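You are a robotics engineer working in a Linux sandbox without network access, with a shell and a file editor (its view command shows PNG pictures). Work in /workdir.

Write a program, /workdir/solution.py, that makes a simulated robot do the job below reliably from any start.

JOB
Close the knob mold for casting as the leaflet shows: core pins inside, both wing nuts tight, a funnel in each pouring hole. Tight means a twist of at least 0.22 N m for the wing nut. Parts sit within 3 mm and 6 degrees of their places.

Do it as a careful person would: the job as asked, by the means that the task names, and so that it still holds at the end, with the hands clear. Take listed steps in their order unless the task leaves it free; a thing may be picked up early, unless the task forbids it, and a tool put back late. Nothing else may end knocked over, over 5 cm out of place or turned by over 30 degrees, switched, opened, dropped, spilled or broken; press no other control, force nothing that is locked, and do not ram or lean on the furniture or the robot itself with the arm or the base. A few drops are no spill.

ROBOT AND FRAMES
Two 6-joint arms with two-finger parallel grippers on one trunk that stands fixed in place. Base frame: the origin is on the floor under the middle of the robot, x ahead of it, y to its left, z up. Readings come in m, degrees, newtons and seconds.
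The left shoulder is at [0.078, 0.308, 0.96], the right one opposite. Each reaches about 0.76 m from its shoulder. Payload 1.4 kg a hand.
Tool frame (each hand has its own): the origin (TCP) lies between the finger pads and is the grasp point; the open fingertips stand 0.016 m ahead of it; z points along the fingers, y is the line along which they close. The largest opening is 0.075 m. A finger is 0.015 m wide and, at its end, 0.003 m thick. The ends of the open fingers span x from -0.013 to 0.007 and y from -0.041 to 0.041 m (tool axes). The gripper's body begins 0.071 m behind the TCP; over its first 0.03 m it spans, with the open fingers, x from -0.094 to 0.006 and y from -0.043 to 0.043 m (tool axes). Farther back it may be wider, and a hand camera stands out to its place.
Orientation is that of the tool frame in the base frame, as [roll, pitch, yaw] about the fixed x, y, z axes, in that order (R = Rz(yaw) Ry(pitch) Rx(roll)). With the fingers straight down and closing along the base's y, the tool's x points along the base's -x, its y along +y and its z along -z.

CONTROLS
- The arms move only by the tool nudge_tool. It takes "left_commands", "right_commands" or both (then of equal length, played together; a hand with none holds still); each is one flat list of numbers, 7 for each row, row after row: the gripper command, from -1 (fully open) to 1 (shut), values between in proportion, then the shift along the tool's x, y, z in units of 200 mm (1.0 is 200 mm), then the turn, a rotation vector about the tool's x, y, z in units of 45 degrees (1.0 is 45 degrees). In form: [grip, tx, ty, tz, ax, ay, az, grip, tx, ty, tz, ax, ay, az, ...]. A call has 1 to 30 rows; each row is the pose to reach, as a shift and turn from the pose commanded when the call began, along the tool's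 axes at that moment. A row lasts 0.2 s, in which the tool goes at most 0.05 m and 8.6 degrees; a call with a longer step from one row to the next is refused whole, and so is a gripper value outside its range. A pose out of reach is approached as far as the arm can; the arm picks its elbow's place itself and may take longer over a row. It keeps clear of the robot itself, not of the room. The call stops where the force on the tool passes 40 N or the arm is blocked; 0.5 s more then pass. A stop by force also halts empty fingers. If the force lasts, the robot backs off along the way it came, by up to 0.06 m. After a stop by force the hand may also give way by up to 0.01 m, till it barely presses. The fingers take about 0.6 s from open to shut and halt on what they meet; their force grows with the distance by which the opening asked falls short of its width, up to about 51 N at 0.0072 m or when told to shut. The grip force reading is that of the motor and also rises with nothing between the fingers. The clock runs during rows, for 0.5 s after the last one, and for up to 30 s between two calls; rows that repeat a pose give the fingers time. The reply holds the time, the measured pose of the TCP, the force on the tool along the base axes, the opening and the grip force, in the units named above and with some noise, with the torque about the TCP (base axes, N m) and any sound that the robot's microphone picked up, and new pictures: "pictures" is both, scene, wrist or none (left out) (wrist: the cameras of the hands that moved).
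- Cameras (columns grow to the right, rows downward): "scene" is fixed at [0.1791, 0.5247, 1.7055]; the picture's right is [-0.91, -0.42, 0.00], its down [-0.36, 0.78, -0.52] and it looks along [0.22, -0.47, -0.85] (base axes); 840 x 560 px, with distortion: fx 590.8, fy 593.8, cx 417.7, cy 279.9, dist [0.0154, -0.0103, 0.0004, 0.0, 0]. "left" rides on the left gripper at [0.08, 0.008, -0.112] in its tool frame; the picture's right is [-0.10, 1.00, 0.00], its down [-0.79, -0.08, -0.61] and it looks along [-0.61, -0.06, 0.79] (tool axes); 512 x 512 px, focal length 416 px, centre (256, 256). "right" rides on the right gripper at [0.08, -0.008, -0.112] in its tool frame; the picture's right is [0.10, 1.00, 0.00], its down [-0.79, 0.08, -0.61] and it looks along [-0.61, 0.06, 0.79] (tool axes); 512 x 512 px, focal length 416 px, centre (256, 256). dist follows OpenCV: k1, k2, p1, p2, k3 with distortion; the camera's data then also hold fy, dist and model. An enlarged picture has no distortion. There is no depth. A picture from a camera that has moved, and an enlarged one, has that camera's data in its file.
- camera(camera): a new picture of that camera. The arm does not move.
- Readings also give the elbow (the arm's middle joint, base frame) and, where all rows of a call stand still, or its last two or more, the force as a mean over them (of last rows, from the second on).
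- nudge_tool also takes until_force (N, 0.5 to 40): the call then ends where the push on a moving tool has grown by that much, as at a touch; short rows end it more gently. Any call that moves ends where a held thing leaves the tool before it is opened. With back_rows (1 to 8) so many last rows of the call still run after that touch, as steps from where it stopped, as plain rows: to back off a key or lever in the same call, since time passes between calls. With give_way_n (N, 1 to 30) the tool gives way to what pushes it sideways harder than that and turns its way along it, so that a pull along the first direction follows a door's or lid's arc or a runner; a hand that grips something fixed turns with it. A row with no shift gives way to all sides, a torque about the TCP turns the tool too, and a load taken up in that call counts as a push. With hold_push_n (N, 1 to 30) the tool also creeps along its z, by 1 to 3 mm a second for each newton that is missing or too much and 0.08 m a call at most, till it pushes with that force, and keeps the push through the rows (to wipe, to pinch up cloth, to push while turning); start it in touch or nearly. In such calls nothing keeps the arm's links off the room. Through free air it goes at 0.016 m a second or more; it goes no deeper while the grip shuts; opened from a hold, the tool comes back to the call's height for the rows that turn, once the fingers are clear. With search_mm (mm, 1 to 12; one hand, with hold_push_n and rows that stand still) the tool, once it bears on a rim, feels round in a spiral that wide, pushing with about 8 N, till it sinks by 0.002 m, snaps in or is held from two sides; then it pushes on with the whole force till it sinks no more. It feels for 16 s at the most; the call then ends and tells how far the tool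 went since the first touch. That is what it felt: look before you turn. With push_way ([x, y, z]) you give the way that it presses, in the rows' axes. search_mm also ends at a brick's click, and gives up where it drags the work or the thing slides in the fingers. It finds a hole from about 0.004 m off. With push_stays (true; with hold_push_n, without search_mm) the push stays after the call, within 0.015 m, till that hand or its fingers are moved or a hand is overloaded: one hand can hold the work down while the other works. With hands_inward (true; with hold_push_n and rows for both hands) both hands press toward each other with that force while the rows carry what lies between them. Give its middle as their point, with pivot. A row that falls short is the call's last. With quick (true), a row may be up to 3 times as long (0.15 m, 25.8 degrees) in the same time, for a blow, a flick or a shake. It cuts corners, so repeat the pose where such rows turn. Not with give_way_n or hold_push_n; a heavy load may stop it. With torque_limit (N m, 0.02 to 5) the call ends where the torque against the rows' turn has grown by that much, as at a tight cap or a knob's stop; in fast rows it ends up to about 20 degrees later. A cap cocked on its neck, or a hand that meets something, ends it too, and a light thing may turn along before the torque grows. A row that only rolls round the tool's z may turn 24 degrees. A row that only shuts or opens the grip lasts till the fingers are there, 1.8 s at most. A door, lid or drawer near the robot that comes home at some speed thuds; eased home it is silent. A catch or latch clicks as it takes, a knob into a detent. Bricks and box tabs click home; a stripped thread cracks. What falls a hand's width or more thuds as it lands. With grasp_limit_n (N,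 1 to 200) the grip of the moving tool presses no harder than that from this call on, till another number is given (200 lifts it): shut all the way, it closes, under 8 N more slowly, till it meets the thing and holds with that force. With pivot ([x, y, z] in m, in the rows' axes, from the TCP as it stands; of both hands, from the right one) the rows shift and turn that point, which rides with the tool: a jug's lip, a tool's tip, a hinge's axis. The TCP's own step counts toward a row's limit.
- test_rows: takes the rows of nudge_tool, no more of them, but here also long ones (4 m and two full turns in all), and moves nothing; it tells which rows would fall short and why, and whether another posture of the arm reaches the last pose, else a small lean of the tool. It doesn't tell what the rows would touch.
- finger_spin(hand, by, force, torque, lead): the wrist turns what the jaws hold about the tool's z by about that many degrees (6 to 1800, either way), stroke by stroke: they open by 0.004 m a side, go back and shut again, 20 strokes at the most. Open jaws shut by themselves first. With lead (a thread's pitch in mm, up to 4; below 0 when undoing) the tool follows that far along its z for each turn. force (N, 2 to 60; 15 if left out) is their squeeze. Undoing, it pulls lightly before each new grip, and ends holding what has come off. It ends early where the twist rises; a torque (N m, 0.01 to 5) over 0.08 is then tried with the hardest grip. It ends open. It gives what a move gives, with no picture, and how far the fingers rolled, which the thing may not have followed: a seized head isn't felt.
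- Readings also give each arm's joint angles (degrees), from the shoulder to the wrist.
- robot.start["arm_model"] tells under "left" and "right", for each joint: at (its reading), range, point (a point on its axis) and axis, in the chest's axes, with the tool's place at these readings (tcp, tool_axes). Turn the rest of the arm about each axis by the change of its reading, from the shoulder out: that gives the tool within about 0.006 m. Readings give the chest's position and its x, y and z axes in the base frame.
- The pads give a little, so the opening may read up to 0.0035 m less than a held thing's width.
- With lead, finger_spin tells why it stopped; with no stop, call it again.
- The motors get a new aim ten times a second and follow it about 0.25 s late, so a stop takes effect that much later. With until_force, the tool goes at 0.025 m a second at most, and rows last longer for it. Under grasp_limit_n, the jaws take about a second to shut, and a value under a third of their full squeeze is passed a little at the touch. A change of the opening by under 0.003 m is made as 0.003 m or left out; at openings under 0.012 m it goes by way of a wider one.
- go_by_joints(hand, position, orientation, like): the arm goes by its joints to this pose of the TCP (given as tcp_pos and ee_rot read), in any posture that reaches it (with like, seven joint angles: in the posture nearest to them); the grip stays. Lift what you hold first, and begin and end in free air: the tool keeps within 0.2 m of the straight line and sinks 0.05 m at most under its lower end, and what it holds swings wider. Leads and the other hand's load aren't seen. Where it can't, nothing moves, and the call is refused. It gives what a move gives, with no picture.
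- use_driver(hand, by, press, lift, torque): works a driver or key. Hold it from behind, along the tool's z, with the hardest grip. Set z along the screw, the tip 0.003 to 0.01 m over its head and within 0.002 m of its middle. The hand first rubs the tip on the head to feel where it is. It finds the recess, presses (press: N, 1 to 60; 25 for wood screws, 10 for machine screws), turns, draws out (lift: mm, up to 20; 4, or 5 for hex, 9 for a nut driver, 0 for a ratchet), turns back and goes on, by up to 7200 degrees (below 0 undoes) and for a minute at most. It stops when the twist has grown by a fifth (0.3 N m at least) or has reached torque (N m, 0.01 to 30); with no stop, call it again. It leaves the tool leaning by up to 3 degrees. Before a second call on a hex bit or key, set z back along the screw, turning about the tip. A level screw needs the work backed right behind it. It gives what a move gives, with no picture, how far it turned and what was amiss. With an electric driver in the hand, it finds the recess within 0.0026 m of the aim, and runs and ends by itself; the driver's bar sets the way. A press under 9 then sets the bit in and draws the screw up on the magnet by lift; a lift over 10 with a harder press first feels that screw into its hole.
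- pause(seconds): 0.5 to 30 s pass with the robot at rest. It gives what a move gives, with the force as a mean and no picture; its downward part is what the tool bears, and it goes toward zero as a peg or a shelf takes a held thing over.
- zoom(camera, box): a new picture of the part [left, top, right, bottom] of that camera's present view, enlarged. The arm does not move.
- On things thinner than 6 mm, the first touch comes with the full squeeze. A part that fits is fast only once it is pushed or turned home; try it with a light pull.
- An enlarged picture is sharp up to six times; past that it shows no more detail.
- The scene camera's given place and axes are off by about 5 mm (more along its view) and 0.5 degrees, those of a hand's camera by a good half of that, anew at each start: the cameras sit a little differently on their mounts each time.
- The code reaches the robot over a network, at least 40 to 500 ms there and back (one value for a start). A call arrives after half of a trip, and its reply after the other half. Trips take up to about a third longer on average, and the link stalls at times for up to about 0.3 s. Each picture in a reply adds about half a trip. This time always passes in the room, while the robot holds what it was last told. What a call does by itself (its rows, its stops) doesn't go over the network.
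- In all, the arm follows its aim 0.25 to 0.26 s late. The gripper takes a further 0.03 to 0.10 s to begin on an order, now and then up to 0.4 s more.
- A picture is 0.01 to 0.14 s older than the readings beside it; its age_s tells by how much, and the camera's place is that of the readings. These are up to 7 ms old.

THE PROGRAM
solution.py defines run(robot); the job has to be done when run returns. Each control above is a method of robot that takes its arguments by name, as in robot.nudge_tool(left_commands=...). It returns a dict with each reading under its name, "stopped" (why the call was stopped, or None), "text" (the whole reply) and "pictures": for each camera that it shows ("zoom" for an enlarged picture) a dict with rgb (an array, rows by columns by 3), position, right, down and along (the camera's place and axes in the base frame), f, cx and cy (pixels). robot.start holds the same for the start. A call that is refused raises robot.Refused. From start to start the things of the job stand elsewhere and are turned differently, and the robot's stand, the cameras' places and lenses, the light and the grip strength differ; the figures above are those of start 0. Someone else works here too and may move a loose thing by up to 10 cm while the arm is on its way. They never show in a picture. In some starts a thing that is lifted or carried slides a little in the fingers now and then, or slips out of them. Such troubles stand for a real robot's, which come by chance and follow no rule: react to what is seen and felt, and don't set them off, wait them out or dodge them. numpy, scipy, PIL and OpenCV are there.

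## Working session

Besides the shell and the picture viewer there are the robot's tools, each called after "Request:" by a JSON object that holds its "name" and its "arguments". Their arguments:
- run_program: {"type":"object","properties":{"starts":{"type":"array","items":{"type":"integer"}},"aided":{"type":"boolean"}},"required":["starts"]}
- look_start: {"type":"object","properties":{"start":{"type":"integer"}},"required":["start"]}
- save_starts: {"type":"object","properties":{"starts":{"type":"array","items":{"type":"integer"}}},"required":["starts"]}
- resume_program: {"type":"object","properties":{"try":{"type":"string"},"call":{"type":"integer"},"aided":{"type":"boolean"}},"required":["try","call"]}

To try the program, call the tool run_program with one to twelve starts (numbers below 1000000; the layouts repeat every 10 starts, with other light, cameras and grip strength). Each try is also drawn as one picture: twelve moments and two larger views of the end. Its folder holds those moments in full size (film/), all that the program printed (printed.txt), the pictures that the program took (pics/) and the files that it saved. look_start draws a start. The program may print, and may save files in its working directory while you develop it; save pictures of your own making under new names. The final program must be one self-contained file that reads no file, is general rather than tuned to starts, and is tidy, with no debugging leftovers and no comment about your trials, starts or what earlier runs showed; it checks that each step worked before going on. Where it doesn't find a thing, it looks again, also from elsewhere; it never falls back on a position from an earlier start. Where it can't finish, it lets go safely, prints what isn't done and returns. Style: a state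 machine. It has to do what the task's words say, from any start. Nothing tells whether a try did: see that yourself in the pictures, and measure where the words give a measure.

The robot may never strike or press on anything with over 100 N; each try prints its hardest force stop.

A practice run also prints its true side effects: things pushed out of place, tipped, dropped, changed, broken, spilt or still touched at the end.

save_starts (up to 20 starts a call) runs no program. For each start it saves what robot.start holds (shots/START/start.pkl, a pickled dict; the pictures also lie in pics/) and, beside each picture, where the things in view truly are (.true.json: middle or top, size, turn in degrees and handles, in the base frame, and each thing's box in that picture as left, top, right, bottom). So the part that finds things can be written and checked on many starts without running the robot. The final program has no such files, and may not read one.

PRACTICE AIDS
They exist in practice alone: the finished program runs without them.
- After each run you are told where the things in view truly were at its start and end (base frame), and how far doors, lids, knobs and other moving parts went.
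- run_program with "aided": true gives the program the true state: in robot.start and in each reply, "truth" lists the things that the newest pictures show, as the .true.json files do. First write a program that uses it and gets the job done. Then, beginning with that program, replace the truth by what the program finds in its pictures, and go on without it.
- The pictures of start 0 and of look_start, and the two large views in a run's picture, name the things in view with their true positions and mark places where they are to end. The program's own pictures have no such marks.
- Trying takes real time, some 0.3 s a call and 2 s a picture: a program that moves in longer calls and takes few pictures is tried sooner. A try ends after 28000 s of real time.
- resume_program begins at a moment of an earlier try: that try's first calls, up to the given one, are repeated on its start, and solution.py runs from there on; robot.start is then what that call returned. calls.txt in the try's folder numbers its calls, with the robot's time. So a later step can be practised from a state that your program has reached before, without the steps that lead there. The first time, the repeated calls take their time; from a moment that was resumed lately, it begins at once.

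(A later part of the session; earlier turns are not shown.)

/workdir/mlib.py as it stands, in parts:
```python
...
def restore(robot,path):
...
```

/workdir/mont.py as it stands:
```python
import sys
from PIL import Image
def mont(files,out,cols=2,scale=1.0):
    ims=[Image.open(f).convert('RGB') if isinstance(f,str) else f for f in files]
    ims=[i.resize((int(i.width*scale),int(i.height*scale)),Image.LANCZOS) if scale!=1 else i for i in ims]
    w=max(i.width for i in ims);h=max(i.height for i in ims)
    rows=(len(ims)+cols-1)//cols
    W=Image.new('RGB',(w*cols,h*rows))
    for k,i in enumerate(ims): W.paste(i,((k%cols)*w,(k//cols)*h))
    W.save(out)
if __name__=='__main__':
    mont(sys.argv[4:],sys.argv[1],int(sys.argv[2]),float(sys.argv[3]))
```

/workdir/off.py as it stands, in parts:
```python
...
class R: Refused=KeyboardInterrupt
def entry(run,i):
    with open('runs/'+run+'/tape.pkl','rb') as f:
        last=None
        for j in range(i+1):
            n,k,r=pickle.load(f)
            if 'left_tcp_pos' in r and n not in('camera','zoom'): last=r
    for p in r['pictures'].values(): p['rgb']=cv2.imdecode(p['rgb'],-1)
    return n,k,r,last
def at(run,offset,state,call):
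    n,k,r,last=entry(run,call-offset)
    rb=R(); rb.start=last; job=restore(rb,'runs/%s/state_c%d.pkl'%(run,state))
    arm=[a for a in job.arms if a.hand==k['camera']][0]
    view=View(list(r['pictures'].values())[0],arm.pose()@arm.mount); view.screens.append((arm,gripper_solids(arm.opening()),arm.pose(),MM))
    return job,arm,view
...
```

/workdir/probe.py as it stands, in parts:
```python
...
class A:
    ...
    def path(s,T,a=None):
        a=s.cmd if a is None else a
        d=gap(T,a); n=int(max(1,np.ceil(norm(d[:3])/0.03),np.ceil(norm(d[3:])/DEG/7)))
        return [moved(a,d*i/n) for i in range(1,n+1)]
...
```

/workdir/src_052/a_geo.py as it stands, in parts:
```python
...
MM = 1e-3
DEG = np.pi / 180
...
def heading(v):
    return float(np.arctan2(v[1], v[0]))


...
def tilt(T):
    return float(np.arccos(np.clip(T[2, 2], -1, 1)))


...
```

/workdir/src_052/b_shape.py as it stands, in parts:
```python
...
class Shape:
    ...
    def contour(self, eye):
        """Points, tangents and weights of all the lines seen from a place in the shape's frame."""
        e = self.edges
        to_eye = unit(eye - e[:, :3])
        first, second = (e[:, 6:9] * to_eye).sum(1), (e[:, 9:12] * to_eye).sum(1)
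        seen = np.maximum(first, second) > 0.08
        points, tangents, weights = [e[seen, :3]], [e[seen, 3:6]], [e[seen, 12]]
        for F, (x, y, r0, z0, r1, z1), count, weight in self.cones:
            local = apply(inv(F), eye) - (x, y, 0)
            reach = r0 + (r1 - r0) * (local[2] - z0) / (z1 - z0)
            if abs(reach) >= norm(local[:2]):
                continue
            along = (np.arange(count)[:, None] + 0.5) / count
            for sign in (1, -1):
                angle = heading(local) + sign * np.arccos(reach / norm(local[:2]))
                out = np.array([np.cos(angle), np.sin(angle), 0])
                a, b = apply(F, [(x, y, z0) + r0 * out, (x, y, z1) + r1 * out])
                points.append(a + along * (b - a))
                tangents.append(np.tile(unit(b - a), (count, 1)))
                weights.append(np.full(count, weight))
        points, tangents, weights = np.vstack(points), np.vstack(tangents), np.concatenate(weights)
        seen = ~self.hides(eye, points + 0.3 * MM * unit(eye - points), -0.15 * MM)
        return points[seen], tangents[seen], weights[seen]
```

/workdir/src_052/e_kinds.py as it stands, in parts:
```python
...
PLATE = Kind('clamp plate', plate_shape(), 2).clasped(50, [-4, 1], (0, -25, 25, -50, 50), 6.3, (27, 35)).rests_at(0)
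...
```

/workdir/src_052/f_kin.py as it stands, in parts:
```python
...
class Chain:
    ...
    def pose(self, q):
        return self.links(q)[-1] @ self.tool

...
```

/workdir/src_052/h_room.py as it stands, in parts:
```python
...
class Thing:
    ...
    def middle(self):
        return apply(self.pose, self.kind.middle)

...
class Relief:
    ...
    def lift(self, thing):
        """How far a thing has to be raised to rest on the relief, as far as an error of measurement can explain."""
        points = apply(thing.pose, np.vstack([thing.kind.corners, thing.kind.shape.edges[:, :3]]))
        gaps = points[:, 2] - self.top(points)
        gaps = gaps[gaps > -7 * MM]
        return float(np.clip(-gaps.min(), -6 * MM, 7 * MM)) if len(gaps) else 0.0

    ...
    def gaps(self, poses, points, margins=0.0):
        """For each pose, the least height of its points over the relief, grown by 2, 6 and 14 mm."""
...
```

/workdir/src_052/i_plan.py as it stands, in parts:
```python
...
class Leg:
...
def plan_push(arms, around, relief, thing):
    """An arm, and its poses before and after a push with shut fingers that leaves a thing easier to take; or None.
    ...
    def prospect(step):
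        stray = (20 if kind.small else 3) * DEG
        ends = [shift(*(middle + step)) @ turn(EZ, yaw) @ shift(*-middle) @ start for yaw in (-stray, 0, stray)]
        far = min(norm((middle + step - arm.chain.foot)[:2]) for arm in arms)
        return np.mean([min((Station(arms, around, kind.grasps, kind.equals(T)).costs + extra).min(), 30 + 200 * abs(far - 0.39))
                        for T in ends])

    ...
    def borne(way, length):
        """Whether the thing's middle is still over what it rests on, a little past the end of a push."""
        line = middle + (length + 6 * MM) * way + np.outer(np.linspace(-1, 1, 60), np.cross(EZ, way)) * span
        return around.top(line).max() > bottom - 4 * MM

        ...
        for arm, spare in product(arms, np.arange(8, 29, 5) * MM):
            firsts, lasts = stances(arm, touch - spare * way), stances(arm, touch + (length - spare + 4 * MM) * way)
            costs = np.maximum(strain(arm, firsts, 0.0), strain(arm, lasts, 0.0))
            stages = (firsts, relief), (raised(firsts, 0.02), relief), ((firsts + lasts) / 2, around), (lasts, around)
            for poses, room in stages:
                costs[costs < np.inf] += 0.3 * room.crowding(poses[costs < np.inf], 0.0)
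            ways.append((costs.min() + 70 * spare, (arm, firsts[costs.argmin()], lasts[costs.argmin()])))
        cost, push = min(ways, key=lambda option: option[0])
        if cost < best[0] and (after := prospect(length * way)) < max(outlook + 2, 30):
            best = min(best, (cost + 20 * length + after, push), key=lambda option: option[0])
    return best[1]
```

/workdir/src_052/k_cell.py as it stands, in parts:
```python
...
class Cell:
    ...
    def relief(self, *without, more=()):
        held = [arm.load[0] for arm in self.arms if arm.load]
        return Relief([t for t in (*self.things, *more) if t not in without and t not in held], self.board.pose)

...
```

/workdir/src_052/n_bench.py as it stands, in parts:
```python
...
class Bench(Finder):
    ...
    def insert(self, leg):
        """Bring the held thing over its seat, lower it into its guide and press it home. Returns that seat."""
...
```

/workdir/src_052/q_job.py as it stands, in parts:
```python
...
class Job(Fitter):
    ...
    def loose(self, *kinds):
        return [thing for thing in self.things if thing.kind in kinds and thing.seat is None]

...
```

```bash
cd /workdir && awk -F'[][ ]' '$2>=200 && $2<=700' runs/052_start122/log.txt | grep -v "block\|colour\|hover\|level\|>>\|seen\|down \|load\|unrest\|mold 0.[89]" | cut -c1-200 | head -110
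```

```text
[200 450s] seat [0.3 1.4 0.6 -0. -0.1 0.2] [-2.0, 0.8, 3.5]
[205 458s] PLACED teal mold half 1 0.99 210 [-0.1 0.5 0. 0. 0. -0. ]
[207 464s] PLACED teal mold half 2 0.993 446 [-0.1 0.4 -0.1 0. 0. 0. ]
[210 488s] push clamp plate right [635.0, -115.0, 762.0] [-17. 0.1 0. 0. 0. 0. ] 32
[211 488s] spot clamp plate 0.946 129 [0.2 -0.7 2.1 -0.4 -0.9 -0.3]
[218 499s] found [(' nut', 380, -148, 760, 92), (' nut', 390, -81, 761, 93), ('nnel', 566, -187, 777, 0), ('nnel', 366, 94, 762, 2), ('late', 624, -119, 765, 0)]
[218 499s] plan clamp plate right 8.82 True w 0.05 lean put 36.7 part tilt 0.151
[220 505s] spot clamp plate 0.944 178 [1.3 -0.8 -1.2 -0.1 -0.5 -0.5]
[220 505s] approach [1.2 -0.8 -1.2 -0.1 -0.5 -0.5] lean 36.8
[225 512s] straddle True [2.5 -0.6 2.9 0.1 -0.2 -0.2] [0.1, -0.9, 1.1]
[226 514s] closed 0.0496 57.0 [2.3 -1. 0.6 0. -0.1 -0.2]
[231 523s] mold 0 0 [-16.2 -2.4 0. 0. -0. -6. ]
[231 523s] SETBACK INSERT the mold is not where it was
[235 531s] relay 0 [1.3 1.3 -0.9 0.3 -0.1 -0.2] [-2.4, -0.7, 1.3]
[239 535s] spot clamp plate 0.925 187 [2.3 -0.7 0.2 0. -0.4 -0.2]
[243 543s] PLACED teal mold half 1 0.975 236 [0.1 -0.1 -0. 0. -0. -0.1]
[248 562s] PLACED teal mold half 2 0.981 472 [0.1 -0.1 -0.1 0. -0. -0.1]
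[248 562s] plan clamp plate right 10.3 True w 0.05 lean put 36.5 part tilt 0.285
[252 580s] spot clamp plate 0.923 181 [-0.9 1.6 -1.6 -0. 0.3 0.2]
[252 580s] approach [-0.9 1.6 -1.6 -0. 0.3 0.2] lean 36.8
[257 588s] straddle True [7.2 0.9 1.7 0.4 -1.8 0.1] [-0.8, 0.0, 1.7]
[257 588s] SETBACK TAKE the fingers did not get to the clamp plate
[258 590s] plan clamp plate right 12 True w 0.05 lean put 36.5 part tilt 0.285
[260 594s] spot clamp plate 0.923 183 [3.6 -1.2 0.7 -0. -0. -0.3]
[260 594s] approach [3.6 -1.2 0.7 -0. -0. -0.3] lean 36.8
[265 602s] straddle True [5.5 2.2 3.5 0.2 -0.8 0.1] [-5.3, -1.2, 0.6]
[265 602s] SETBACK TAKE the fingers did not get to the clamp plate
[268 622s] push clamp plate right [630.0, -118.0, 764.0] [-0.4 -54. 0. 0. 0. 0. ] 32
[269 622s] spot clamp plate 0.954 215 [1.6 0.5 1.7 -0.4 0.8 -0.3]
[277 636s] found [(' nut', 380, -148, 760, 92), (' nut', 390, -81, 761, 93), ('nnel', 566, -187, 777, 0), ('nnel', 366, 94, 762, 2), ('late', 635, -147, 761, 0)]
[279 662s] push clamp plate right [635.0, -147.0, 761.0] [-17. 0.2 0. 0. 0. 0. ] 32
[280 662s] spot clamp plate 0.916 166 [-0.7 3.4 2.4 -0.4 -0. 0.1]
[288 674s] found [(' nut', 380, -148, 760, 92), (' nut', 390, -81, 761, 93), ('nnel', 566, -187, 777, 0), ('nnel', 366, 94, 762, 2), ('late', 626, -144, 764, 0)]
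[288 674s] plan funnel right 10.2 False w 0.034 lean put 35 part tilt 70
[290 689s] spot funnel 0.23 241 [12.4 -8.8 4.1 48. -40. -72.4]
[290 689s] SETBACK TAKE the funnel is not where it was
[295 704s] try funnel 0.952 1 69.7
[295 704s] settle 0.952 0.952 [0. 0. -0. -0. 0. 0.]
[295 704s] examine [586.0, -129.0, 751.0] True funnel
[295 704s] found [(' nut', 380, -148, 760, 92), (' nut', 390, -81, 761, 93), ('nnel', 366, 94, 762, 2), ('late', 626, -144, 764, 0), ('nnel', 573, -118, 761, 70)]
[295 704s] plan funnel right 14.2 False w 0.0539 lean put 20 part tilt 70
[297 721s] spot funnel 0.742 300 [-0.7 3.7 1.8 -0.5 -0. -0.3]
[297 721s] settle 0.742 0.738 [-0. 0. 0. 0. 0. 0.]
[297 721s] approach [-0.9 3.8 2. -0.5 0. -0.3] lean 20
[302 730s] straddle True [3.2 0.9 2.6 0.2 -0.7 -0.4] [1.7, -0.6, 1.7]
[303 732s] closed 0.044 55.9 [2.2 -0. -0.7 0. -0.4 -0.3]
[307 740s] relay 0 [-0.1 -0.2 0.1 0.1 -0.4 0.1] [0.5, 0.5, 7.4]
[311 744s] spot funnel 0.854 297 [4.3 5.2 -0.7 -0.7 0.8 -1.8]
[311 744s] settle 0.854 0.833 [0.2 -0. -0.2 -0.2 -0. -0.1]
[312 762s] push clamp plate right [626.0, -144.0, 764.0] [-23. 0.4 0. 0. 0. 0. ] 32
[313 762s] spot clamp plate 0.931 160 [1.1 -2. -0.9 -0.5 -0.3 -0.6]
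[321 775s] found [(' nut', 380, -148, 760, 92), (' nut', 390, -81, 761, 93), ('nnel', 366, 94, 762, 2), ('nnel', 441, -98, 763, 69), ('late', 617, -146, 764, 1)]
[323 798s] push clamp plate right [617.0, -146.0, 764.0] [-17. 1. 0. 0. 0. 0.] 24
[324 798s] spot clamp plate 0.949 177 [0.6 -2.2 -1.3 -0. -0.1 -0.4]
[332 811s] found [(' nut', 380, -148, 760, 92), (' nut', 390, -81, 761, 93), ('nnel', 366, 94, 762, 2), ('nnel', 441, -98, 763, 69), ('late', 613, -147, 760, 0)]
[332 811s] plan clamp plate right 20.9 False w 0.05 lean put 35 part tilt 0
[334 821s] spot clamp plate 0.923 169 [-1.2 3.8 3.4 0.3 -0.1 0.4]
[334 821s] approach [-1.2 3.8 3.4 0.3 -0.1 0.4] lean 35.1
[338 827s] straddle False [0.1 0.1 -1.7 -0.1 -0.2 0.1] [1.5, 0.4, -0.7]
[339 829s] closed 0.0496 57.0 [-2.8 -0.7 -0.7 -0.2 0.4 0. ]
[344 839s] relay 0.5 [1. 2.4 4.9 0.5 -0.5 0. ] [-1.5, -3.1, 3.6]
[348 843s] spot clamp plate 0.993 143 [1.3 0.3 2.4 0.9 -0.4 0.1]
[348 843s] plan clamp plate left 2.91 True w 0.05 lean put 10.2 part tilt 0.285
[352 860s] spot clamp plate 0.952 188 [-0.5 -5.7 -2.6 -0.9 1.2 -0.5]
[352 860s] approach [-0.4 -5.6 -2.6 -0.9 1.2 -0.5] lean 10.2
[356 867s] straddle True [0.3 0.9 -0.5 -0.2 0.3 0.1] [-0.9, -0.1, 2.4]
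[357 869s] closed 0.0492 57.0 [0.6 -0.3 -0.6 -0.2 0.1 0. ]
[362 876s] mold 1 111 [-1. 1.5 -0. 1.1 0.1 0.2]
[365 882s] mold 1 32 [0.2 -0. -0. -0. 0. -0.3]
[367 886s] mold 1 30 [-0.2 0. 0. -0. -0. -0.1]
[369 891s] seat [-0.9 0.4 3.9 -0.3 0.2 0.1] [-2.4, 1.4, 0.3]
[375 905s] PLACED clamp plate 1 0.989 187 [0.5 1.3 0. -0. 0. -0. ]
[377 910s] PLACED clamp plate 2 0.991 409 [0.5 1.3 -0.1 0. -0. -0. ]
[377 910s] plan wing nut right 23 False w 0.011 lean put 27 part tilt 117
[381 951s] spot wing nut 0.807 215 [-0.4 2.7 -1.1 -23.1 14.1 -0.3]
[381 951s] settle 0.807 0.795 [-0.1 -0.4 0.9 -0.4 -0.1 0. ]
[381 951s] approach [-0.5 2.3 0.4 1.3 2.9 0. ] lean 0.77
[385 960s] straddle False [2.9 1.7 1.3 0.2 -0.7 -0.1] [0.2, 0.7, -1.7]
[386 961s] closed 0.0115 56.9 [4.1 2.6 3.3 0.4 -1. -0.1]
[390 970s] relay 0 [-0.4 2.4 8.1 -0. -0.2 0.1] [-0.4, -0.5, 6.9]
[394 974s] spot wing nut 0.76 236 [-3.7 -2.5 -3.4 0.1 0.4 -35.9]
[394 974s] settle 0.76 0.775 [-0.7 3.9 -4.4 1.7 0.1 0.3]
[394 974s] plan wing nut left 11.9 False w 0.045 lean put 40 part tilt 30
[398 1009s] spot wing nut 0.792 269 [5.5 -7.8 -3.6 -0.8 0.5 -0.5]
[398 1009s] settle 0.792 0.581 [-8. 2.3 4.6 4.9 -2.4 5.3]
[398 1009s] approach [-2.5 -6. 0.7 -0.2 -1.4 2.5] lean 47.9
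[403 1017s] straddle True [-0. 0.7 -2.1 0.3 -0.1 0.1] [0.3, 0.6, 1.3]
[404 1019s] closed 0 40.7 [-0.3 0.3 -2.7 0.3 -0.1 0.1]
[405 1021s] SETBACK TAKE the fingers missed the wing nut
[406 1022s] plan wing nut right 12.3 False w 0.045 lean put 50 part tilt 30
[410 1059s] spot wing nut 0.188 164 [-37.2 -12.3 -5.7 -22.3 -143.7 9.5]
[410 1059s] SETBACK TAKE the wing nut is not where it was
[416 1085s] try wing nut 0.759 1 95.4
[416 1085s] settle 0.759 0.768 [-0.9 0.5 6.4 2.4 -3.1 -0.7]
[416 1085s] try wing nut 0.764 1 93.2
[416 1085s] settle 0.764 0.776 [0.1 -0. -0.5 -0.2 0.1 -0.1]
[416 1085s] examine [451.0, 172.0, 751.0] True wing nut
[416 1085s] found [(' nut', 390, -81, 761, 93), ('nnel', 366, 94, 762, 2), ('nnel', 441, -98, 763, 69), (' nut', 458, 167, 762, 93)]
[416 1085s] plan wing nut left 18.6 False w 0.045 lean put 2 part tilt 117
[418 1123s] spot wing nut 0.892 258 [5.4 -0.9 -5. -5.6 -0.7 0. ]
[418 1123s] settle 0.892 0.777 [-2.3 0.9 3. 0.9 -0.4 1. ]
[418 1123s] approach [3.1 0.1 -1.5 -0.7 -2.4 0.8] lean 24.3
[422 1130s] straddle True [-0.3 0.5 -0.2 -0.2 -0. -0.1] [0.4, 0.4, 2.3]
[423 1131s] closed 0.0118 57.0 [6. -1.7 6.2 -0.7 -1.7 -0.2]
[423 1131s] ODD grasp
[424 1133s] SETBACK TAKE there is no way on with the wing nut
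[429 1158s] relay 0 [-0.4 1. -4.5 -0. -0.1 0.1] [-2.3, -0.3, 3.1]
[433 1162s] spot wing nut 0.809 256 [16.1 -10.4 -9.1 -12.7 -91.3 12.1]
[433 1162s] plan wing nut left 3.73 True w 0.017 lean put 4.64 part tilt 0.396
[435 1172s] spot wing nut 0.799 242 [-1.8 1.2 -0.4 -0.6 -2.1 -1.6]
```

```bash
cd /workdir && cat > /tmp/pp.py <<'E'
import sys; sys.path.insert(0,'/workdir')
from off import *
import inspect,time
run,state=sys.argv[1],int(sys.argv[2])
n,k,r,last=entry(run,state)
rb=R(); rb.start=last; job=restore(rb,'runs/%s/state_c%d.pkl'%(run,state))
for t in job.things: print(t.kind.name,(t.middle()/MM).round(),round(heading(t.pose[:3,0])/DEG),round(tilt(t.pose)/DEG))
thing=job.loose(PLATE)[0]
src=inspect.getsource(S.plan_push).replace("            continue\n","            print('skip',round(angle/DEG),length,inside,around.gaps(path, outline)[:, 0].min().round(4),borne(way,length)); continue\n").replace("        if cost < best[0] and","        print('way',round(angle/DEG),length,cost,prospect(length*way),outlook)\n        if cost < best[0] and")
exec(src,S.__dict__)
print(job.relief(thing).lift(thing))
t0=time.time(); p=S.plan_push(job.arms,job.relief(thing),job.relief(),thing); print(p and p[0].hand,time.time()-t0)
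E
OMP_NUM_THREADS=1 python3 /tmp/pp.py 052_start120 273; OMP_NUM_THREADS=1 python3 /tmp/pp.py 052_start120 304 | tail -18
```

```text
clamp base [509.  50. 797.] 92 0
board [517.  51. 755.] 2 0
leaflet [860. -37. 872.] 8 0
pink mold half [510.  49. 781.] -88 0
teal mold half [509.  49. 804.] -88 0
wing nut [386.  70. 760.] 173 90
wing nut [552. 193. 759.] 179 92
core pin [509.  73. 789.] -13 0
funnel [ 359. -264.  766.] 0 1
funnel [ 402. -191.  773.] 0 0
core pin [510.  25. 789.] 17 0
clamp base [509.  50. 797.] 92 0
board [517.  51. 755.] 2 0
leaflet [860. -37. 872.] 8 0
pink mold half [510.  49. 781.] -88 0
teal mold half [509.  49. 804.] -88 0
wing nut [386.  70. 760.] 173 90
wing nut [552. 193. 759.] 179 92
core pin [509.  73. 789.] -13 0
funnel [ 359. -264.  766.] 0 1
funnel [ 402. -191.  773.] 0 0
core pin [510.  25. 789.] 17 0Traceback (most recent call last):
  File "/tmp/pp.py", line 8, in <module>
    thing=job.loose(PLATE)[0]
          ~~~~~~~~~~~~~~~~^^^
IndexError: list index out of range
Traceback (most recent call last):
  File "/tmp/pp.py", line 8, in <module>
    thing=job.loose(PLATE)[0]
          ~~~~~~~~~~~~~~~~^^^
IndexError: list index out of range
```

```bash
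cd /workdir && cat src/d_view.py | sed -n 1,110p; sed -n 186,218p src/k_cell.py; sed -n 250,290p src/k_cell.py
```

```text
# ---------------------------------------------------------------- pictures and edge fitting

def camera_pose(picture):
    return frame(np.column_stack([picture[axis] for axis in ('right', 'down', 'along')]), picture['position'])


class View:
    """One picture, the pose of its camera, and the things known to stand in the way."""

    def __init__(self, picture, pose):
        self.rgb = np.ascontiguousarray(picture['rgb'][..., :3])
        self.f = np.array([picture['f'], picture.get('fy', picture['f'])], float)
        self.centre = np.array([picture['cx'], picture['cy']], float) - 0.5
        if picture.get('dist') is not None:
            K = np.array([[self.f[0], 0, self.centre[0]], [0, self.f[1], self.centre[1]], [0, 0, 1]])
            self.rgb = cv2.undistort(self.rgb, K, np.array(picture['dist'], float))
        self.pose = pose
        self.size = np.array(self.rgb.shape[1::-1])
        self.screens = []
        self.smooth = cv2.GaussianBlur(self.rgb.astype(np.float32), (0, 0), 0.8)
        self._maps = {}

    def carry(self, T):
        """Move the camera, and all that is in its way, by T."""
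        self.pose = T @ self.pose
        self.screens = [(name, shape, T @ pose, grow) for name, shape, pose, grow in self.screens]

    def local(self, points):
        return (np.asarray(points, float) - self.pose[:3, 3]) @ self.pose[:3, :3]

    def project(self, points):
        c = self.local(points)
        return c[..., :2] / np.maximum(c[..., 2:], 1e-3) * self.f + self.centre

    def ray(self, pixels):
        flat = (np.asarray(pixels, float) - self.centre) / self.f
        return np.concatenate([flat, np.ones_like(flat[..., :1])], -1) @ self.pose[:3, :3].T

    def on_level(self, pixels, z):
        ray = self.ray(pixels)
        return self.pose[:3, 3] + ray * (z - self.pose[2, 3]) / np.minimum(ray[..., 2:], -1e-3)

    def scale(self, point):
        """Pixels to the metre at a point."""
        return self.f[0] / max(self.local(point)[2], 0.02)

    def shows(self, points, own=None, border=3):
        """Which points lie in the picture with no known thing (but their own) in front of them."""
        pixels = self.project(points)
        seen = ((pixels > border) & (pixels < self.size - 1 - border)).all(1) & (self.local(points)[:, 2] > 0.02)
        for name, shape, T, grow in self.screens:
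            if name != own and seen.any():
                back = inv(T)
                seen[seen] = ~shape.hides(apply(back, self.pose[:3, 3]), apply(back, points[seen]), grow)
        return seen

    def visible(self, shape, T, own=None):
        points, tangents, weights = shape.contour(apply(inv(T), self.pose[:3, 3]))
        seen = self.shows(apply(T, points), own)
        return points[seen], tangents[seen], weights[seen]

    def normals(self, points, tangents):
        """The pixels of points on lines, and the lines' normals in the picture."""
        pixels = self.project(points)
        along = unit(self.project(points + 0.1 * MM * tangents) - pixels)
        return pixels, np.stack([-along[..., 1], along[..., 0]], -1)

    def sample(self, pixels):
        pixels = pixels.astype(np.float32)
        return cv2.remap(self.smooth, pixels[..., 0], pixels[..., 1], cv2.INTER_LINEAR, borderMode=cv2.BORDER_REPLICATE)

    def steps(self, pixels, normals, reach):
        """How sharply the colour changes at each pixel's distance along the normals."""
        offsets = np.arange(-reach - 1, reach + 2, dtype=float)
        across = np.c_[normals[:, 1], -normals[:, 0]]
        line = pixels[:, None] + offsets[None, :, None] * normals[:, None]
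        colour = sum(self.sample(line + side * across[:, None]) for side in (-1.5, 0, 1.5)) / 3
        change = (colour[:, 2:] - colour[:, :-2]) / 2
        level = colour[:, 1:-1].mean(-1)
        return np.linalg.norm(change, axis=-1) * np.sqrt(128 / (level + 20))

    def edges_near(self, pixels, normals, reach):
        """For each pixel, the distance along its normal to the likeliest edge, and that edge's strength."""
        span = int(np.ceil(reach)) + 1
        strength = self.steps(pixels, normals, span)
        left, middle, right = strength[:, :-2], strength[:, 1:-1], strength[:, 2:]
        offsets = np.arange(-span + 1, span)
        merit = np.where((middle >= left) & (middle > right), middle / (middle + 2 * EDGE_STEP), 0)
        best = (merit * np.exp(-0.5 * (offsets / (0.8 * reach)) ** 2)).argmax(1)
        rows = np.arange(len(pixels))
        a, b, c = left[rows, best], middle[rows, best], right[rows, best]
        found = merit[rows, best] > 0
        fine = np.where(found, 0.5 * (a - c) / np.minimum(a - 2 * b + c, -1e-6), 0)
        return offsets[best] + fine, np.where(found, b, 0)

    def edge_maps(self, cell):
        """Edge strength (0 to 1) for eight directions, at one value per cell of pixels."""
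        if cell not in self._maps:
            small = cv2.resize(self.smooth, None, fx=1 / cell, fy=1 / cell, interpolation=cv2.INTER_AREA)
            gain = np.sqrt(128 / (small.mean(-1) + 20)) / 8
            gx, gy = cv2.Sobel(small, -1, 1, 0), cv2.Sobel(small, -1, 0, 1)
            across = np.float32([np.linalg.norm(gx * np.cos(a) + gy * np.sin(a), axis=-1) * gain
                                 for a in np.arange(8) * np.pi / 8])
            strength = np.maximum(across - np.roll(across, 4, 0), 0)
            self._maps[cell] = np.array([cv2.GaussianBlur(s / (s + 2 * EDGE_STEP), (0, 0), 0.6) for s in strength])
        return self._maps[cell]

    def short_edges(self, cell, longest):

    def seated(self, *kinds):
        return [thing for thing in self.things if thing.seat is not None and thing.kind in kinds]

    def free_seats(self, kind):
        """The empty places for a kind of part, lined up with the parts that it has to fit."""
        under = {thing.kind: flat(thing.seat) for thing in self.seated(PINK, TEAL, PLATE)}
        first, second, share = {PIN: (PINK, PINK, 0), TEAL: (PINK, PINK, 0), PLATE: (BASE, TEAL, 0.4),
                                FUNNEL: (PLATE, TEAL, 0.3)}.get(kind, (BASE, BASE, 0))
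        a, b = under.get(first, np.eye(4)), under.get(second, np.eye(4))
        return [moved(a, share * gap(b, a)) @ seat for seat in kind.seats
                if all(norm(gap(seat, thing.seat)[:2]) > 0.01 for thing in self.seated(kind))]

    def due(self):
        """The kind of part that the leaflet asks for next."""
        return next((kind for kind in PARTS if self.free_seats(kind)), None)

    def on_mold(self, point, margin=0.0):
        return (np.abs(apply(inv(self.base.pose), point)[:2]) < BASE.corners.max(0)[:2] + margin).all()

    def mold(self):
        """The base and all that keeps still on it, as one shape."""
        shape = Shape().join(BASE.shape, np.eye(4))
        for thing in self.seated(PINK, PIN, TEAL, PLATE, FUNNEL):
            shape.join(thing.kind.shape, thing.seat)
        return shape

    def move_base(self, T):
        self.base.pose = T
        for thing in self.seated(*PARTS):
            thing.pose = T @ thing.seat

    def spot_mold(self, views, radius=0.0, doubt=5.0):
            starts = [shift(x, y) @ before @ turn(EZ, yaw * DEG) for x, y in product((-0.07, 0, 0.07), repeat=2)
                      for yaw in range(-48, 49, 6)]
            self.screen(view, self.base, *self.seated(*PARTS))
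            fit = best_of(fit_pose([view], shape, T, spread((15, 15, 3), (1, 1, 4)), 6 * MM)
                          for _, T in search_pose(view, shape, starts, 0.045, keep=4))
            self.move_base(fit.pose if fit.support > 0.55 else before)
        raise Setback('the mold is not to be found')

    def spot_load(self, arm, view, fresh=False):
        """Measure how the thing in the fingers sits. Its distance is the least sure, so that is kept unless it slid."""
        thing, hold = arm.load
        tool = arm.pose()
        before = thing.pose = tool @ hold
        if thing.kind in (PINK, TEAL):
            thing.shape = thing.kind.shape.squeezed(min(arm.opening() / MM + 0.2, 53.3) / 56)
        prior = spread((3, 1.5, 3), (3, 5, 3), tool[:3, :3])
        fit = fit_pose([view], thing.shape, before, prior, 2 * MM, thing)
        for pitches, rolls in ((range(-8, 9, 4), [0]), (range(-60, 61, 6), range(-18, 19, 6))):
            if fit.support < 0.75 or fresh and len(rolls) == 1:
                poses = [tool @ turn(EY, a * DEG) @ turn(EX, b * DEG) @ hold for a in pitches for b in rolls]
                if not thing.kind.small:
                    skew = rotvec(aligning(hold[:3, 1], EY * np.sign(hold[1, 1])))
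                    poses += [tool @ shift(z=7 * MM) @ turn(skew, share) @ shift(z=-7 * MM) @ hold
                              for share in np.linspace(0, 1, int(norm(skew) / (2.5 * DEG)) + 1)[1:]]
                found = search_pose(view, thing.shape, poses, 8 * MM, thing, level=False, keep=3)
                fit = best_of([fit, *(fit_pose([view], thing.shape, T, prior, 3 * MM, thing) for _, T in found)])
        slid = np.linalg.norm(view.project(apply(fit.pose, thing.kind.corners))
                              - view.project(apply(before, thing.kind.corners)), axis=1).mean() / view.scale(thing.middle())
        note('load', fit.support, fit.count, slid / MM, (gap(fit.pose, before).reshape(2, 3) @ tool[:3, :3]).ravel(), when=slid > 0.5 * MM or fit.support < 0.75)
        if fit.support < 0.45:
            return False
        if fresh or slid > 0.5 * MM or not thing.kind.small:
            ray = unit(thing.middle() - view.pose[:3, 3])
            deeper = ray * np.dot(apply(fit.pose, thing.kind.middle) - thing.middle(), ray)
            thing.pose = shift(*(-0.5 * deeper * (thing.kind.small and slid < 2.5 * MM))) @ fit.pose
            arm.load = thing, inv(tool) @ thing.pose
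        return True
```

```bash
cd /workdir && sed -i 's/^thing=job.loose(PLATE)\[0\]/thing=job.loose(PLATE)[0]\nif len(sys.argv)>3: thing.pose=shift(*np.array(eval(sys.argv[3]))*MM)@thing.pose/' /tmp/pp.py && OMP_NUM_THREADS=1 python3 /tmp/pp.py 052_start120 308 '1,-18,-4' | tail -20; OMP_NUM_THREADS=1 python3 /tmp/pp.py 052_start120 222 | grep -i plate
```

```text
core pin [510.  25. 789.] 17 0
clamp plate [ 626. -135.  763.] 92 0
0.006959081260413003
skip 92 0.013 True -0.0006 False
skip 92 0.019 True -0.0006 False
skip 92 0.025 True -0.0006 False
skip 92 0.05 True -0.0006 False
way 182 0.013 1.7529543201633382 3.8253017221962167 47.95999489053355
way 182 0.019 1.7529543201633382 3.2379715999178154 47.95999489053355
way 182 0.025 1.7529543201633382 3.1205781408149864 47.95999489053355
skip 182 0.05 True -0.0101 False
skip 272 0.013 True -0.0007 False
skip 272 0.019 True -0.0008 False
skip 272 0.025 True -0.0008 False
skip 272 0.05 True -0.0587 False
way 362 0.013 1.3289795918367346 71.55616516311622 47.95999489053355
way 362 0.019 1.3289795918367346 72.72985369509239 47.95999489053355
way 362 0.025 1.3289795918367346 73.90405455917576 47.95999489053355
skip 362 0.05 True -0.0007 False
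right 6.046393394470215
clamp plate [330. 119. 734.] 92 9
```

```bash
cd /workdir && cat src/l_find.py
```

```text
# ---------------------------------------------------------------- finding the parts

def peaks(merit, least, apart, most):
    """The pixels of the highest peaks of a map."""
    merit, found = merit.copy(), []
    while len(found) < most and merit.max() > least:
        v, u = np.unravel_index(merit.argmax(), merit.shape)
        found.append(np.array([u, v], float))
        cv2.circle(merit, (int(u), int(v)), int(apart), 0, -1)
    return found


def recognise(view, kind, poses, radius, own=None):
    """The best fit of a resting part that has about one of the poses."""
    fits = []
    for _, T in search_pose(view, kind.shape, poses, radius, own, keep=3, longest=0.045 * kind.small):
        slant = 2 if not kind.small else 0.7 if kind.round and abs(T[2, 2]) > 0.97 else 8
        fits.append(fit_pose([view], kind.shape, T, spread((20, 20, 2 if kind.small else 4), (slant, slant, 10)), 4 * MM, own))
    fit = soundest(view, kind, fits)
    for _ in range(2):
        if 0.3 < fit.support < 0.85:
            ray = unit(apply(fit.pose, kind.middle) - view.pose[:3, 3])
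            starts = [shift(*(ray * deeper)) @ fit.pose for deeper in (-7 * MM, 0, 7 * MM)]
            other = soundest(view, kind, [fit_pose([view], kind.shape, T, spread(4, 8), 1.5 * MM, own) for T in starts])
            if other.support < fit.support + 0.08:
                break
            fit = soundest(view, kind, [fit, other])
    return fit


def soundest(view, kind, fits):
    """The best of some fits, where those count less that have most of the part out of sight."""
    return max(fits, key=lambda fit: fit.support * min(share_seen(view, kind, fit), 0.5), default=best_of([]))


def share_seen(view, kind, fit):
    return fit.count and fit.count / len(kind.shape.contour(apply(inv(fit.pose), view.pose[:3, 3]))[0])


def colour_share(view, kind, T, colour):
    """How much of a part's body shows the colour of a kind."""
    points = apply(T, np.vstack([hull.centre + share * (hull.corners - hull.centre) for hull in kind.shape.hulls
                                 for share in (0.2, 0.4, 0.6)]))
    return colour.tinted(view.sample(view.project(points)[None])).mean()


def likely(view, kind, T):
    """Whether the colours agree: the halves have one outline, and a cavity has the circles of a pin."""
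    note('   colour', kind.name, colour_share(view, kind, T, PINK if kind.small else kind))
    return colour_share(view, kind, T, PINK) < 0.6 if kind.small else colour_share(view, kind, T, kind) > 0.3


class Finder(Cell):
    """Searches the board and the table round it."""

    AREA = (0.215, 0.39)

    def survey(self):
        """Look over the board: where it lies, where the leaflet stands and where the large parts are."""
        views, relief = [], self.relief()
        relief.floor(0.84)
        for x, y in ((-1, -3), (1, -3), (1, -1), (-1, -1), (-1, 1), (1, 1), (1, 3), (-1, 3)):
            arm = self.overlook(apply(self.board.pose, (0.09 * x, 0.09 * y, 0)), relief)
            if arm:
                views.append(self.screen(arm.picture()))
        fit = fit_pose(views, BOARD.shape, self.board.pose, spread((10, 10, 1), (0.2, 0.2, 2)), 12 * MM)
        if fit.support > 0.4:
            self.place_board(fit.pose)
        self.find_leaflet(views)
        self.find_blocks(views)

    def find_leaflet(self, views):
        """The leaflet's lower edge is the line at which the table's colour gives way to pale paper."""
        table = self.board.pose @ shift(z=TABLE_Z - MAT_Z)
        grid = np.stack(np.mgrid[0.12:0.32:0.002, -0.4:0.4:0.005, :1], -1)[:, :, 0]
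        points, steps = apply(table, grid), []
        for view in views:
            colour = cv2.cvtColor(view.sample(view.project(points)), cv2.COLOR_RGB2HSV)[..., 1]
            seen = view.shows(points.reshape(-1, 3)).reshape(colour.shape) & (grid[..., 0] > 0.168)
            steps.append(np.where(seen & np.roll(seen, 4, 0), np.roll(colour, 4, 0) - colour, 0))
        step = np.sum(steps, 0) / np.maximum(np.count_nonzero(steps, 0), 1)
        x, y, yaw = np.mgrid[0.176:0.27:0.002, -0.15:0.151:0.01, -12:12.1:1].reshape(3, -1, 1)
        along = np.linspace(-0.21, 0.21, 43)
        merit = ndimage.map_coordinates(step, [(x + 0.004 - along * np.sin(yaw * DEG) - 0.12) / 0.002,
                                               (y + along * np.cos(yaw * DEG) + 0.4) / 0.005], order=1).mean(1)
        best = merit.argmax()
        note('leaflet', merit[best], x[best, 0], y[best, 0], yaw[best, 0])
        if merit[best] > 0.05:
            self.leaflet.pose = table @ shift(x[best, 0], y[best, 0]) @ turn(EZ, yaw[best, 0] * DEG)

    def unexplained(self, view, on_things=False):
        """The pixels that show the table's working area, or what lies on it, and nothing that is known."""
        pixels = np.stack(np.meshgrid(*(np.arange(2, n, 4) for n in view.size)), -1).reshape(-1, 2)
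        points = view.on_level(pixels, MAT_Z + 2 * MM)
        kept = view.screens
        view.screens = [screen for screen in kept if not on_things or not isinstance(screen[0], Thing)] \
            + [(t, t.shape, t.pose, 0.0) for t in (self.leaflet, self.board)[:1 if on_things else 2]]
        free = (np.abs(apply(inv(self.board.pose), points)[:, :2]) < self.AREA).all(1) & view.shows(points, border=0)
        view.screens = kept
        free = cv2.erode(np.uint8(free.reshape(view.size[::-1] // 4)), np.ones((5, 5), np.uint8))
        return cv2.resize(free, tuple(view.size), interpolation=cv2.INTER_NEAREST)

    def resting(self, kind, spot):
        """The poses that a part may have near a spot, its own seats among them."""
        seats = [self.base.pose @ seat for seat in self.free_seats(kind)] if kind is self.due() else []
        return kind.lying(spot) + [T @ twin for T in seats if norm((T[:3, 3] - spot)[:2]) < 0.025
                                   for twin in (PIN.twins[:12] if kind is NUT else [np.eye(4)])]

    def find_blocks(self, views, on_things=False):
        """Find the missing large parts by their colours and outlines."""
        relief = self.relief()
        for kind in (kind for kind in self.missing() if not kind.small):
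            leads = []
            for view in views:
                scale = view.scale(view.on_level(view.centre, MAT_Z))
                tinted = np.float32(kind.tinted(view.smooth) * self.unexplained(self.screen(view), on_things))
                merit = cv2.GaussianBlur(tinted, (0, 0), 0.02 * scale)
                leads += [(merit[int(v), int(u)], view, (u, v)) for u, v in peaks(merit, 0.3, 0.06 * scale, 3)]
            best = 0, None
            for _, view, pixel in sorted(leads, key=lambda lead: -lead[0]):
                fit = recognise(view, kind, self.resting(kind, relief.under(view, pixel)), 0.07 if kind is PLATE else 0.04)
                seen = share_seen(view, kind, fit)
                note('block', kind.name, fit.support, seen)
                if fit.support > kind.proof and seen > 0.45 and fit.support * seen > best[0] and likely(view, kind, fit.pose):
                    best = fit.support * seen, fit.pose
                if best[0] > 0.7:
                    break
            if best[0]:
                self.things.append(Thing(kind, best[1]))

    def hints(self, view, on_things=False):
        """Pixels round which unexplained edges run in many directions, as they do at a small part."""
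        size = 0.02 * view.scale(view.on_level(view.centre, MAT_Z))
        maps = np.maximum(view.edge_maps(1) - 0.2, 0) * self.unexplained(view, on_things)
        busy = np.sort([cv2.GaussianBlur(m, (0, 0), size / 3) for m in maps], axis=0)[:5].mean(0) * size
        return [(busy[int(v), int(u)], (u, v)) for u, v in peaks(busy, 0.15, 1.25 * size, 6)]

    def settle(self, view, thing, fit):
        """A fit's pose. One picture tells the distance of a small lying part poorly, so that is moved along the line
        of sight till it rests on something."""
        kind, rested = thing.kind, fit
        if not kind.small or abs(fit.pose[2, 2]) > 0.9 or self.on_mold(apply(fit.pose, kind.middle)):
            return fit.pose
        relief, prior = self.relief(thing), spread((5, 5, 0.1 if kind is NUT else 2), 8)
        for _ in range(2):
            ray = unit(apply(rested.pose, kind.middle) - view.pose[:3, 3])
            depth = relief.fall(apply(rested.pose, kind.corners), ray, 24 * MM)
            if depth is not None:
                rested = fit_pose([view], kind.shape, shift(*(ray * depth)) @ rested.pose, prior, 1.5 * MM, thing)
        note('   settle', fit.support, rested.support, gap(rested.pose, fit.pose))
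        sunk = rested.pose[2, 3] > fit.pose[2, 3]
        return rested.pose if rested.support > fit.support - (0.35 if sunk else 0.15) else fit.pose

    def identify(self, view, spot, thorough):
        """The missing small part that a picture shows near a spot, or None. If thorough, also one that leans on something."""
        finds = []
        for leaning in (False, True)[:1 + thorough]:
            for kind in (kind for kind in self.missing() if kind.small):
                fit = recognise(view, kind, kind.tumbled(spot) if leaning else self.resting(kind, spot), 0.028)
                found, seen = Thing(kind, fit.pose), share_seen(view, kind, fit)
                note('   try', kind.name, fit.support, seen, tilt(fit.pose) / DEG, when=fit.support > 0.6)
                apart = all(norm(found.middle() - thing.middle()) > 0.018 for thing in self.things if thing.kind.small)
                if seen > 0.5 and fit.support > kind.proof + 0.25 * (1 - seen) and apart and likely(view, kind, fit.pose):
                    found.pose = self.settle(view, found, fit)
                    finds.append((fit.support + 0.15 * (kind is not PIN), found))
            if any(merit > 0.94 for merit, _ in finds):
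                break
        return max(finds, key=lambda find: find[0], default=(0, None))[1]

    def examine(self, arm, spot, thorough):
        """See in an enlarged picture whether a missing small part lies at a spot."""
        view = self.screen(arm.picture(spot + 0.04 * np.array(list(product((-1, 1), (-1, 1), (0, 1))))))
        found = self.identify(view, spot, thorough)
        note('examine', (spot / MM).round().tolist(), thorough, found and found.kind.name)
        trace('examine', view, [(found.shape, found.pose)] if found else [])
        if found:
            self.things.append(found)
        return found is not None

    def search(self, around=None, views=36):
        """Look for the missing parts, nearest a place first, and again from other sides."""
        spots = apply(self.board.pose, list(product(*(np.arange(0.015 - half, half, 0.02) for half in self.AREA), [0.01])))
        spots = spots[spots[:, 0] > STAND_X + 0.03]
        near = np.exp(-0.5 * (np.linalg.norm(spots[:, None] - spots, axis=-1) / 0.06) ** 2)
        weight = np.ones(len(spots)) if around is None else np.exp(-np.linalg.norm((spots - around)[:, :2], axis=1) / 0.08)
        looks, eyes = np.zeros(len(spots)), []
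        for _ in range(views):
            if not self.missing():
                break
            relief = self.relief()
            aim = (near @ (weight * 0.05 ** looks)).argmax()
            target, again = spots[aim], looks[aim]
            looks += 0.3 * near[aim]
            arm = self.overlook(target, relief, avoid=[eye for at, eye in eyes if norm(at - target) < 0.08])
            if arm is None:
                continue
            view = self.screen(arm.picture())
            trace('search', view, [])
            eyes.append((target, view.pose[:3, 3]))
            for on_things in (False, True)[:1 + (around is not None and norm((target - around)[:2]) < 0.1)]:
                self.find_blocks([view], on_things)
                for merit, pixel in self.hints(self.screen(view), on_things):
                    spot = relief.under(view, pixel)
                    at = np.linalg.norm((spots - spot)[:, :2], axis=1).argmin()
                    fresh = looks[at] < again + 1.1 and merit > 0.75 * 0.4 ** int(looks[at])
                    if fresh and any(kind.small for kind in self.missing()) \
                            and self.unexplained(self.screen(view), on_things)[int(pixel[1]), int(pixel[0])]:
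                        if not self.examine(arm, spot, bool(merit > 1.0)) and merit > 1.3 and looks[at] < 1:
                            weight[at] *= 400
            looks += view.shows(spots, border=25)

    def spot(self, arm, thing, radius):
        """Look at a resting thing from where the hand is, and note where it lies."""
        view = self.screen(arm.picture(thing.corners(radius)))
        kind, middle = thing.kind, thing.middle()
        turns = [0] if kind.round and tilt(thing.pose) < 15 * DEG else (0, -5, 5, -10, 10)
        starts = [shift(*middle) @ turn(EZ, angle * DEG) @ shift(*-middle) @ thing.pose for angle in turns]
        fit = recognise(view, kind, starts, radius, thing)
        floor = (*middle[:2], apply(thing.pose, kind.corners)[:, 2].min())
        for poses, enough in ((kind.lying, 0.8), (kind.tumbled, 0.7 * kind.small)):
            if fit.support < enough:
                fit = soundest(view, kind, [fit, recognise(view, kind, poses(floor), radius, thing)])
        note('spot', kind.name, fit.support, fit.count, gap(fit.pose, thing.pose))
        trace('spot', view, [(kind.shape, fit.pose)])
        if fit.support > 0.5:
            thing.pose = self.settle(view, thing, fit)
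        return fit.support > 0.5
```

```bash
cd /workdir && ls runs/052_start122/ | grep -v state | head -5; ls runs/052_start122/t* | grep -i "0*23[01]\|0*362" ; ls runs/052_start120/t* | grep  "33[14]"; sed -n 110,214p src/d_view.py
```

```text
calls.txt
film
film.png
log.txt
pics
runs/052_start122/t0231_059_look.jpg
runs/052_start122/t0362_083_look.jpg
runs/052_start122/t1067_230_nut.jpg
runs/052_start122/t1080_231_nut.jpg
runs/052_start120/t0331_101_look.jpg
runs/052_start120/t0334_102_look.jpg
    def short_edges(self, cell, longest):
        """The edge maps with all straight edges faded that are longer than so many pixels."""
        maps, half = self.edge_maps(cell), int(longest / cell / 2) + 1
        straight = np.zeros_like(maps)
        for way, aside in product(range(8), (-3, -1, 1, 3)):
            angle = (way + aside / 8) * np.pi / 8
            end = np.round(half * np.array([-np.sin(angle), np.cos(angle)])).astype(int)
            line = cv2.line(np.zeros((2 * half + 1,) * 2, np.uint8), (half - end).tolist(), (half + end).tolist(), 1)
            straight[way] = np.maximum(straight[way], cv2.morphologyEx(cv2.dilate(maps[way], None), cv2.MORPH_OPEN, line))
        return maps - 0.8 * np.minimum(maps, straight)


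EDGE_STEP = 4.0     # a colour step per pixel that counts as a fair edge


def edge_terms(view, shape, T, reach, own=None):
    """Misses (pixels) of the shape's lines at T, their slopes against a step of T, weights and strengths."""
    points, tangents, weights = view.visible(shape, T, own)
    if len(points) < 4:
        return np.zeros(0), np.zeros((0, 6)), np.zeros(0), np.zeros(0)
    world = apply(T, points)
    pixels, normals = view.normals(world, tangents @ T[:3, :3].T)
    miss, strength = view.edges_near(pixels, normals, reach)
    c = view.local(world)
    scaled = normals * view.f
    slope = np.c_[scaled / c[:, 2:], -(scaled * c[:, :2]).sum(1) / c[:, 2] ** 2] @ view.pose[:3, :3].T
    return miss, np.c_[slope, np.cross(world - T[:3, 3], slope)], weights, strength


def spread(position, angle, axes=None):
    """A prior on a pose, from standard deviations in mm and degrees along the given axes."""
    sigma = np.r_[np.broadcast_to(position, 3) * MM, np.broadcast_to(angle, 3) * DEG]
    B = np.kron(np.eye(2), np.eye(3) if axes is None else axes)
    return B @ np.diag(sigma ** -2.0) @ B.T


class Fit:
    """A pose fitted to edges, the share of its lines that were found, and how many points of them are in view."""

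    def __init__(self, pose, support, count):
        self.pose, self.support, self.count = pose, support, count


def best_of(fits):
    return max(fits, key=lambda fit: fit.support * fit.count / (fit.count + 10), default=Fit(np.eye(4), 0.0, 0))


def fit_pose(views, shape, start, prior, reach=3 * MM, own=None, expected=None):
    """Move a shape from its start until its lines lie on the pictures' edges."""
    T = start
    expected = start if expected is None else expected
    for stage in (1, 1, 0.7, 0.5, 0.35, 0.25, 0.15, 0, 0):
        rows = []
        for view in views:
            pixels = float(np.clip(stage * reach * view.scale(T[:3, 3]), 2.5, 60))
            miss, slope, weights, strength = edge_terms(view, shape, T, pixels, own)
            rows.append((miss, slope, weights, strength, np.full(len(miss), pixels)))
        miss, slope, weights, strength, pixels = (np.concatenate(column) for column in zip(*rows))
        if len(miss) < 8:
            return Fit(T, 0.0, len(miss))
        step = np.zeros(6)
        noise = np.maximum(0.3 * pixels, 1.0)
        for _ in range(3):
            left = (miss - slope @ step) / np.maximum(0.3 * pixels, 0.6)
            w = weights * strength ** 2 / (strength ** 2 + EDGE_STEP ** 2) / (1 + left ** 2) ** 2 / noise ** 2
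            information = slope.T @ (slope * w[:, None])
            step = np.linalg.solve(information + prior, slope.T @ (w * miss) + prior @ gap(expected, T))
        T = moved(T, step)
    found = (np.abs(miss - slope @ step) < 1.3) & (strength > 0.6 * EDGE_STEP)
    return Fit(T, float(weights[found].sum() / weights.sum()), len(miss))


def search_pose(view, shape, poses, radius, own=None, level=True, keep=1, longest=None):
    """The best of some poses, each slid about by up to a radius (on a level, or across the view)."""
    scale = view.scale(poses[0][:3, 3])
    cell = int(np.clip(round(radius * scale / 18), 2, 6))
    span = int(np.clip(radius * scale / cell, 1, 40))
    maps = view.short_edges(cell, longest * scale) if longest else view.edge_maps(cell)
    maps = np.pad(maps, ((0, 0), (span, span), (span, span)), constant_values=0.1)
    windows = np.lib.stride_tricks.sliding_window_view(maps, (2 * span + 1,) * 2, axis=(1, 2))
    dv, du = np.mgrid[-span:span + 1, -span:span + 1]
    favour = 1 - 0.1 * (du ** 2 + dv ** 2) / span ** 2
    results = []
    for T in poses:
        points, tangents, weights = shape.contour(apply(inv(T), view.pose[:3, 3]))
        every = len(points) // 250 + 1
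        world, tangents, weights = apply(T, points[::every]), tangents[::every], weights[::every]
        seen = view.shows(world, own)
        if seen.sum() < 12:
            continue
        full = 0.7 * weights[seen].sum() + 0.3 * weights.sum() + 5
        world, weights = world[seen], weights[seen]
        pixels, normals = view.normals(world, tangents[seen] @ T[:3, :3].T)
        u, v = np.minimum((pixels + 0.5) // cell, np.array(windows.shape[2:0:-1]) - 1).astype(int).T
        way = np.round(np.arctan2(normals[:, 1], normals[:, 0]) * 8 / np.pi).astype(int) % 8
        score = np.tensordot(weights, windows[way, v, u], 1) / full * favour
        best = np.unravel_index(score.argmax(), score.shape)
        middle = world.mean(0)
        pixel = view.project(middle) + cell * np.array([du[best], dv[best]])
        if level:
            there = view.on_level(pixel, middle[2])
        else:
            there = view.pose[:3, 3] + unit(view.ray(pixel)) * norm(middle - view.pose[:3, 3])
        results.append((float(score[best]), shift(*(there - middle)) @ T))
    return sorted(results, key=lambda result: -result[0])[:keep]
```

```bash
cd /workdir && python3 mont.py v/a.png 3 0.8 runs/052_start122/t0231_059_look.jpg runs/052_start122/t0362_083_look.jpg runs/052_start120/t0331_101_look.jpg
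```

```text
(no output)
```

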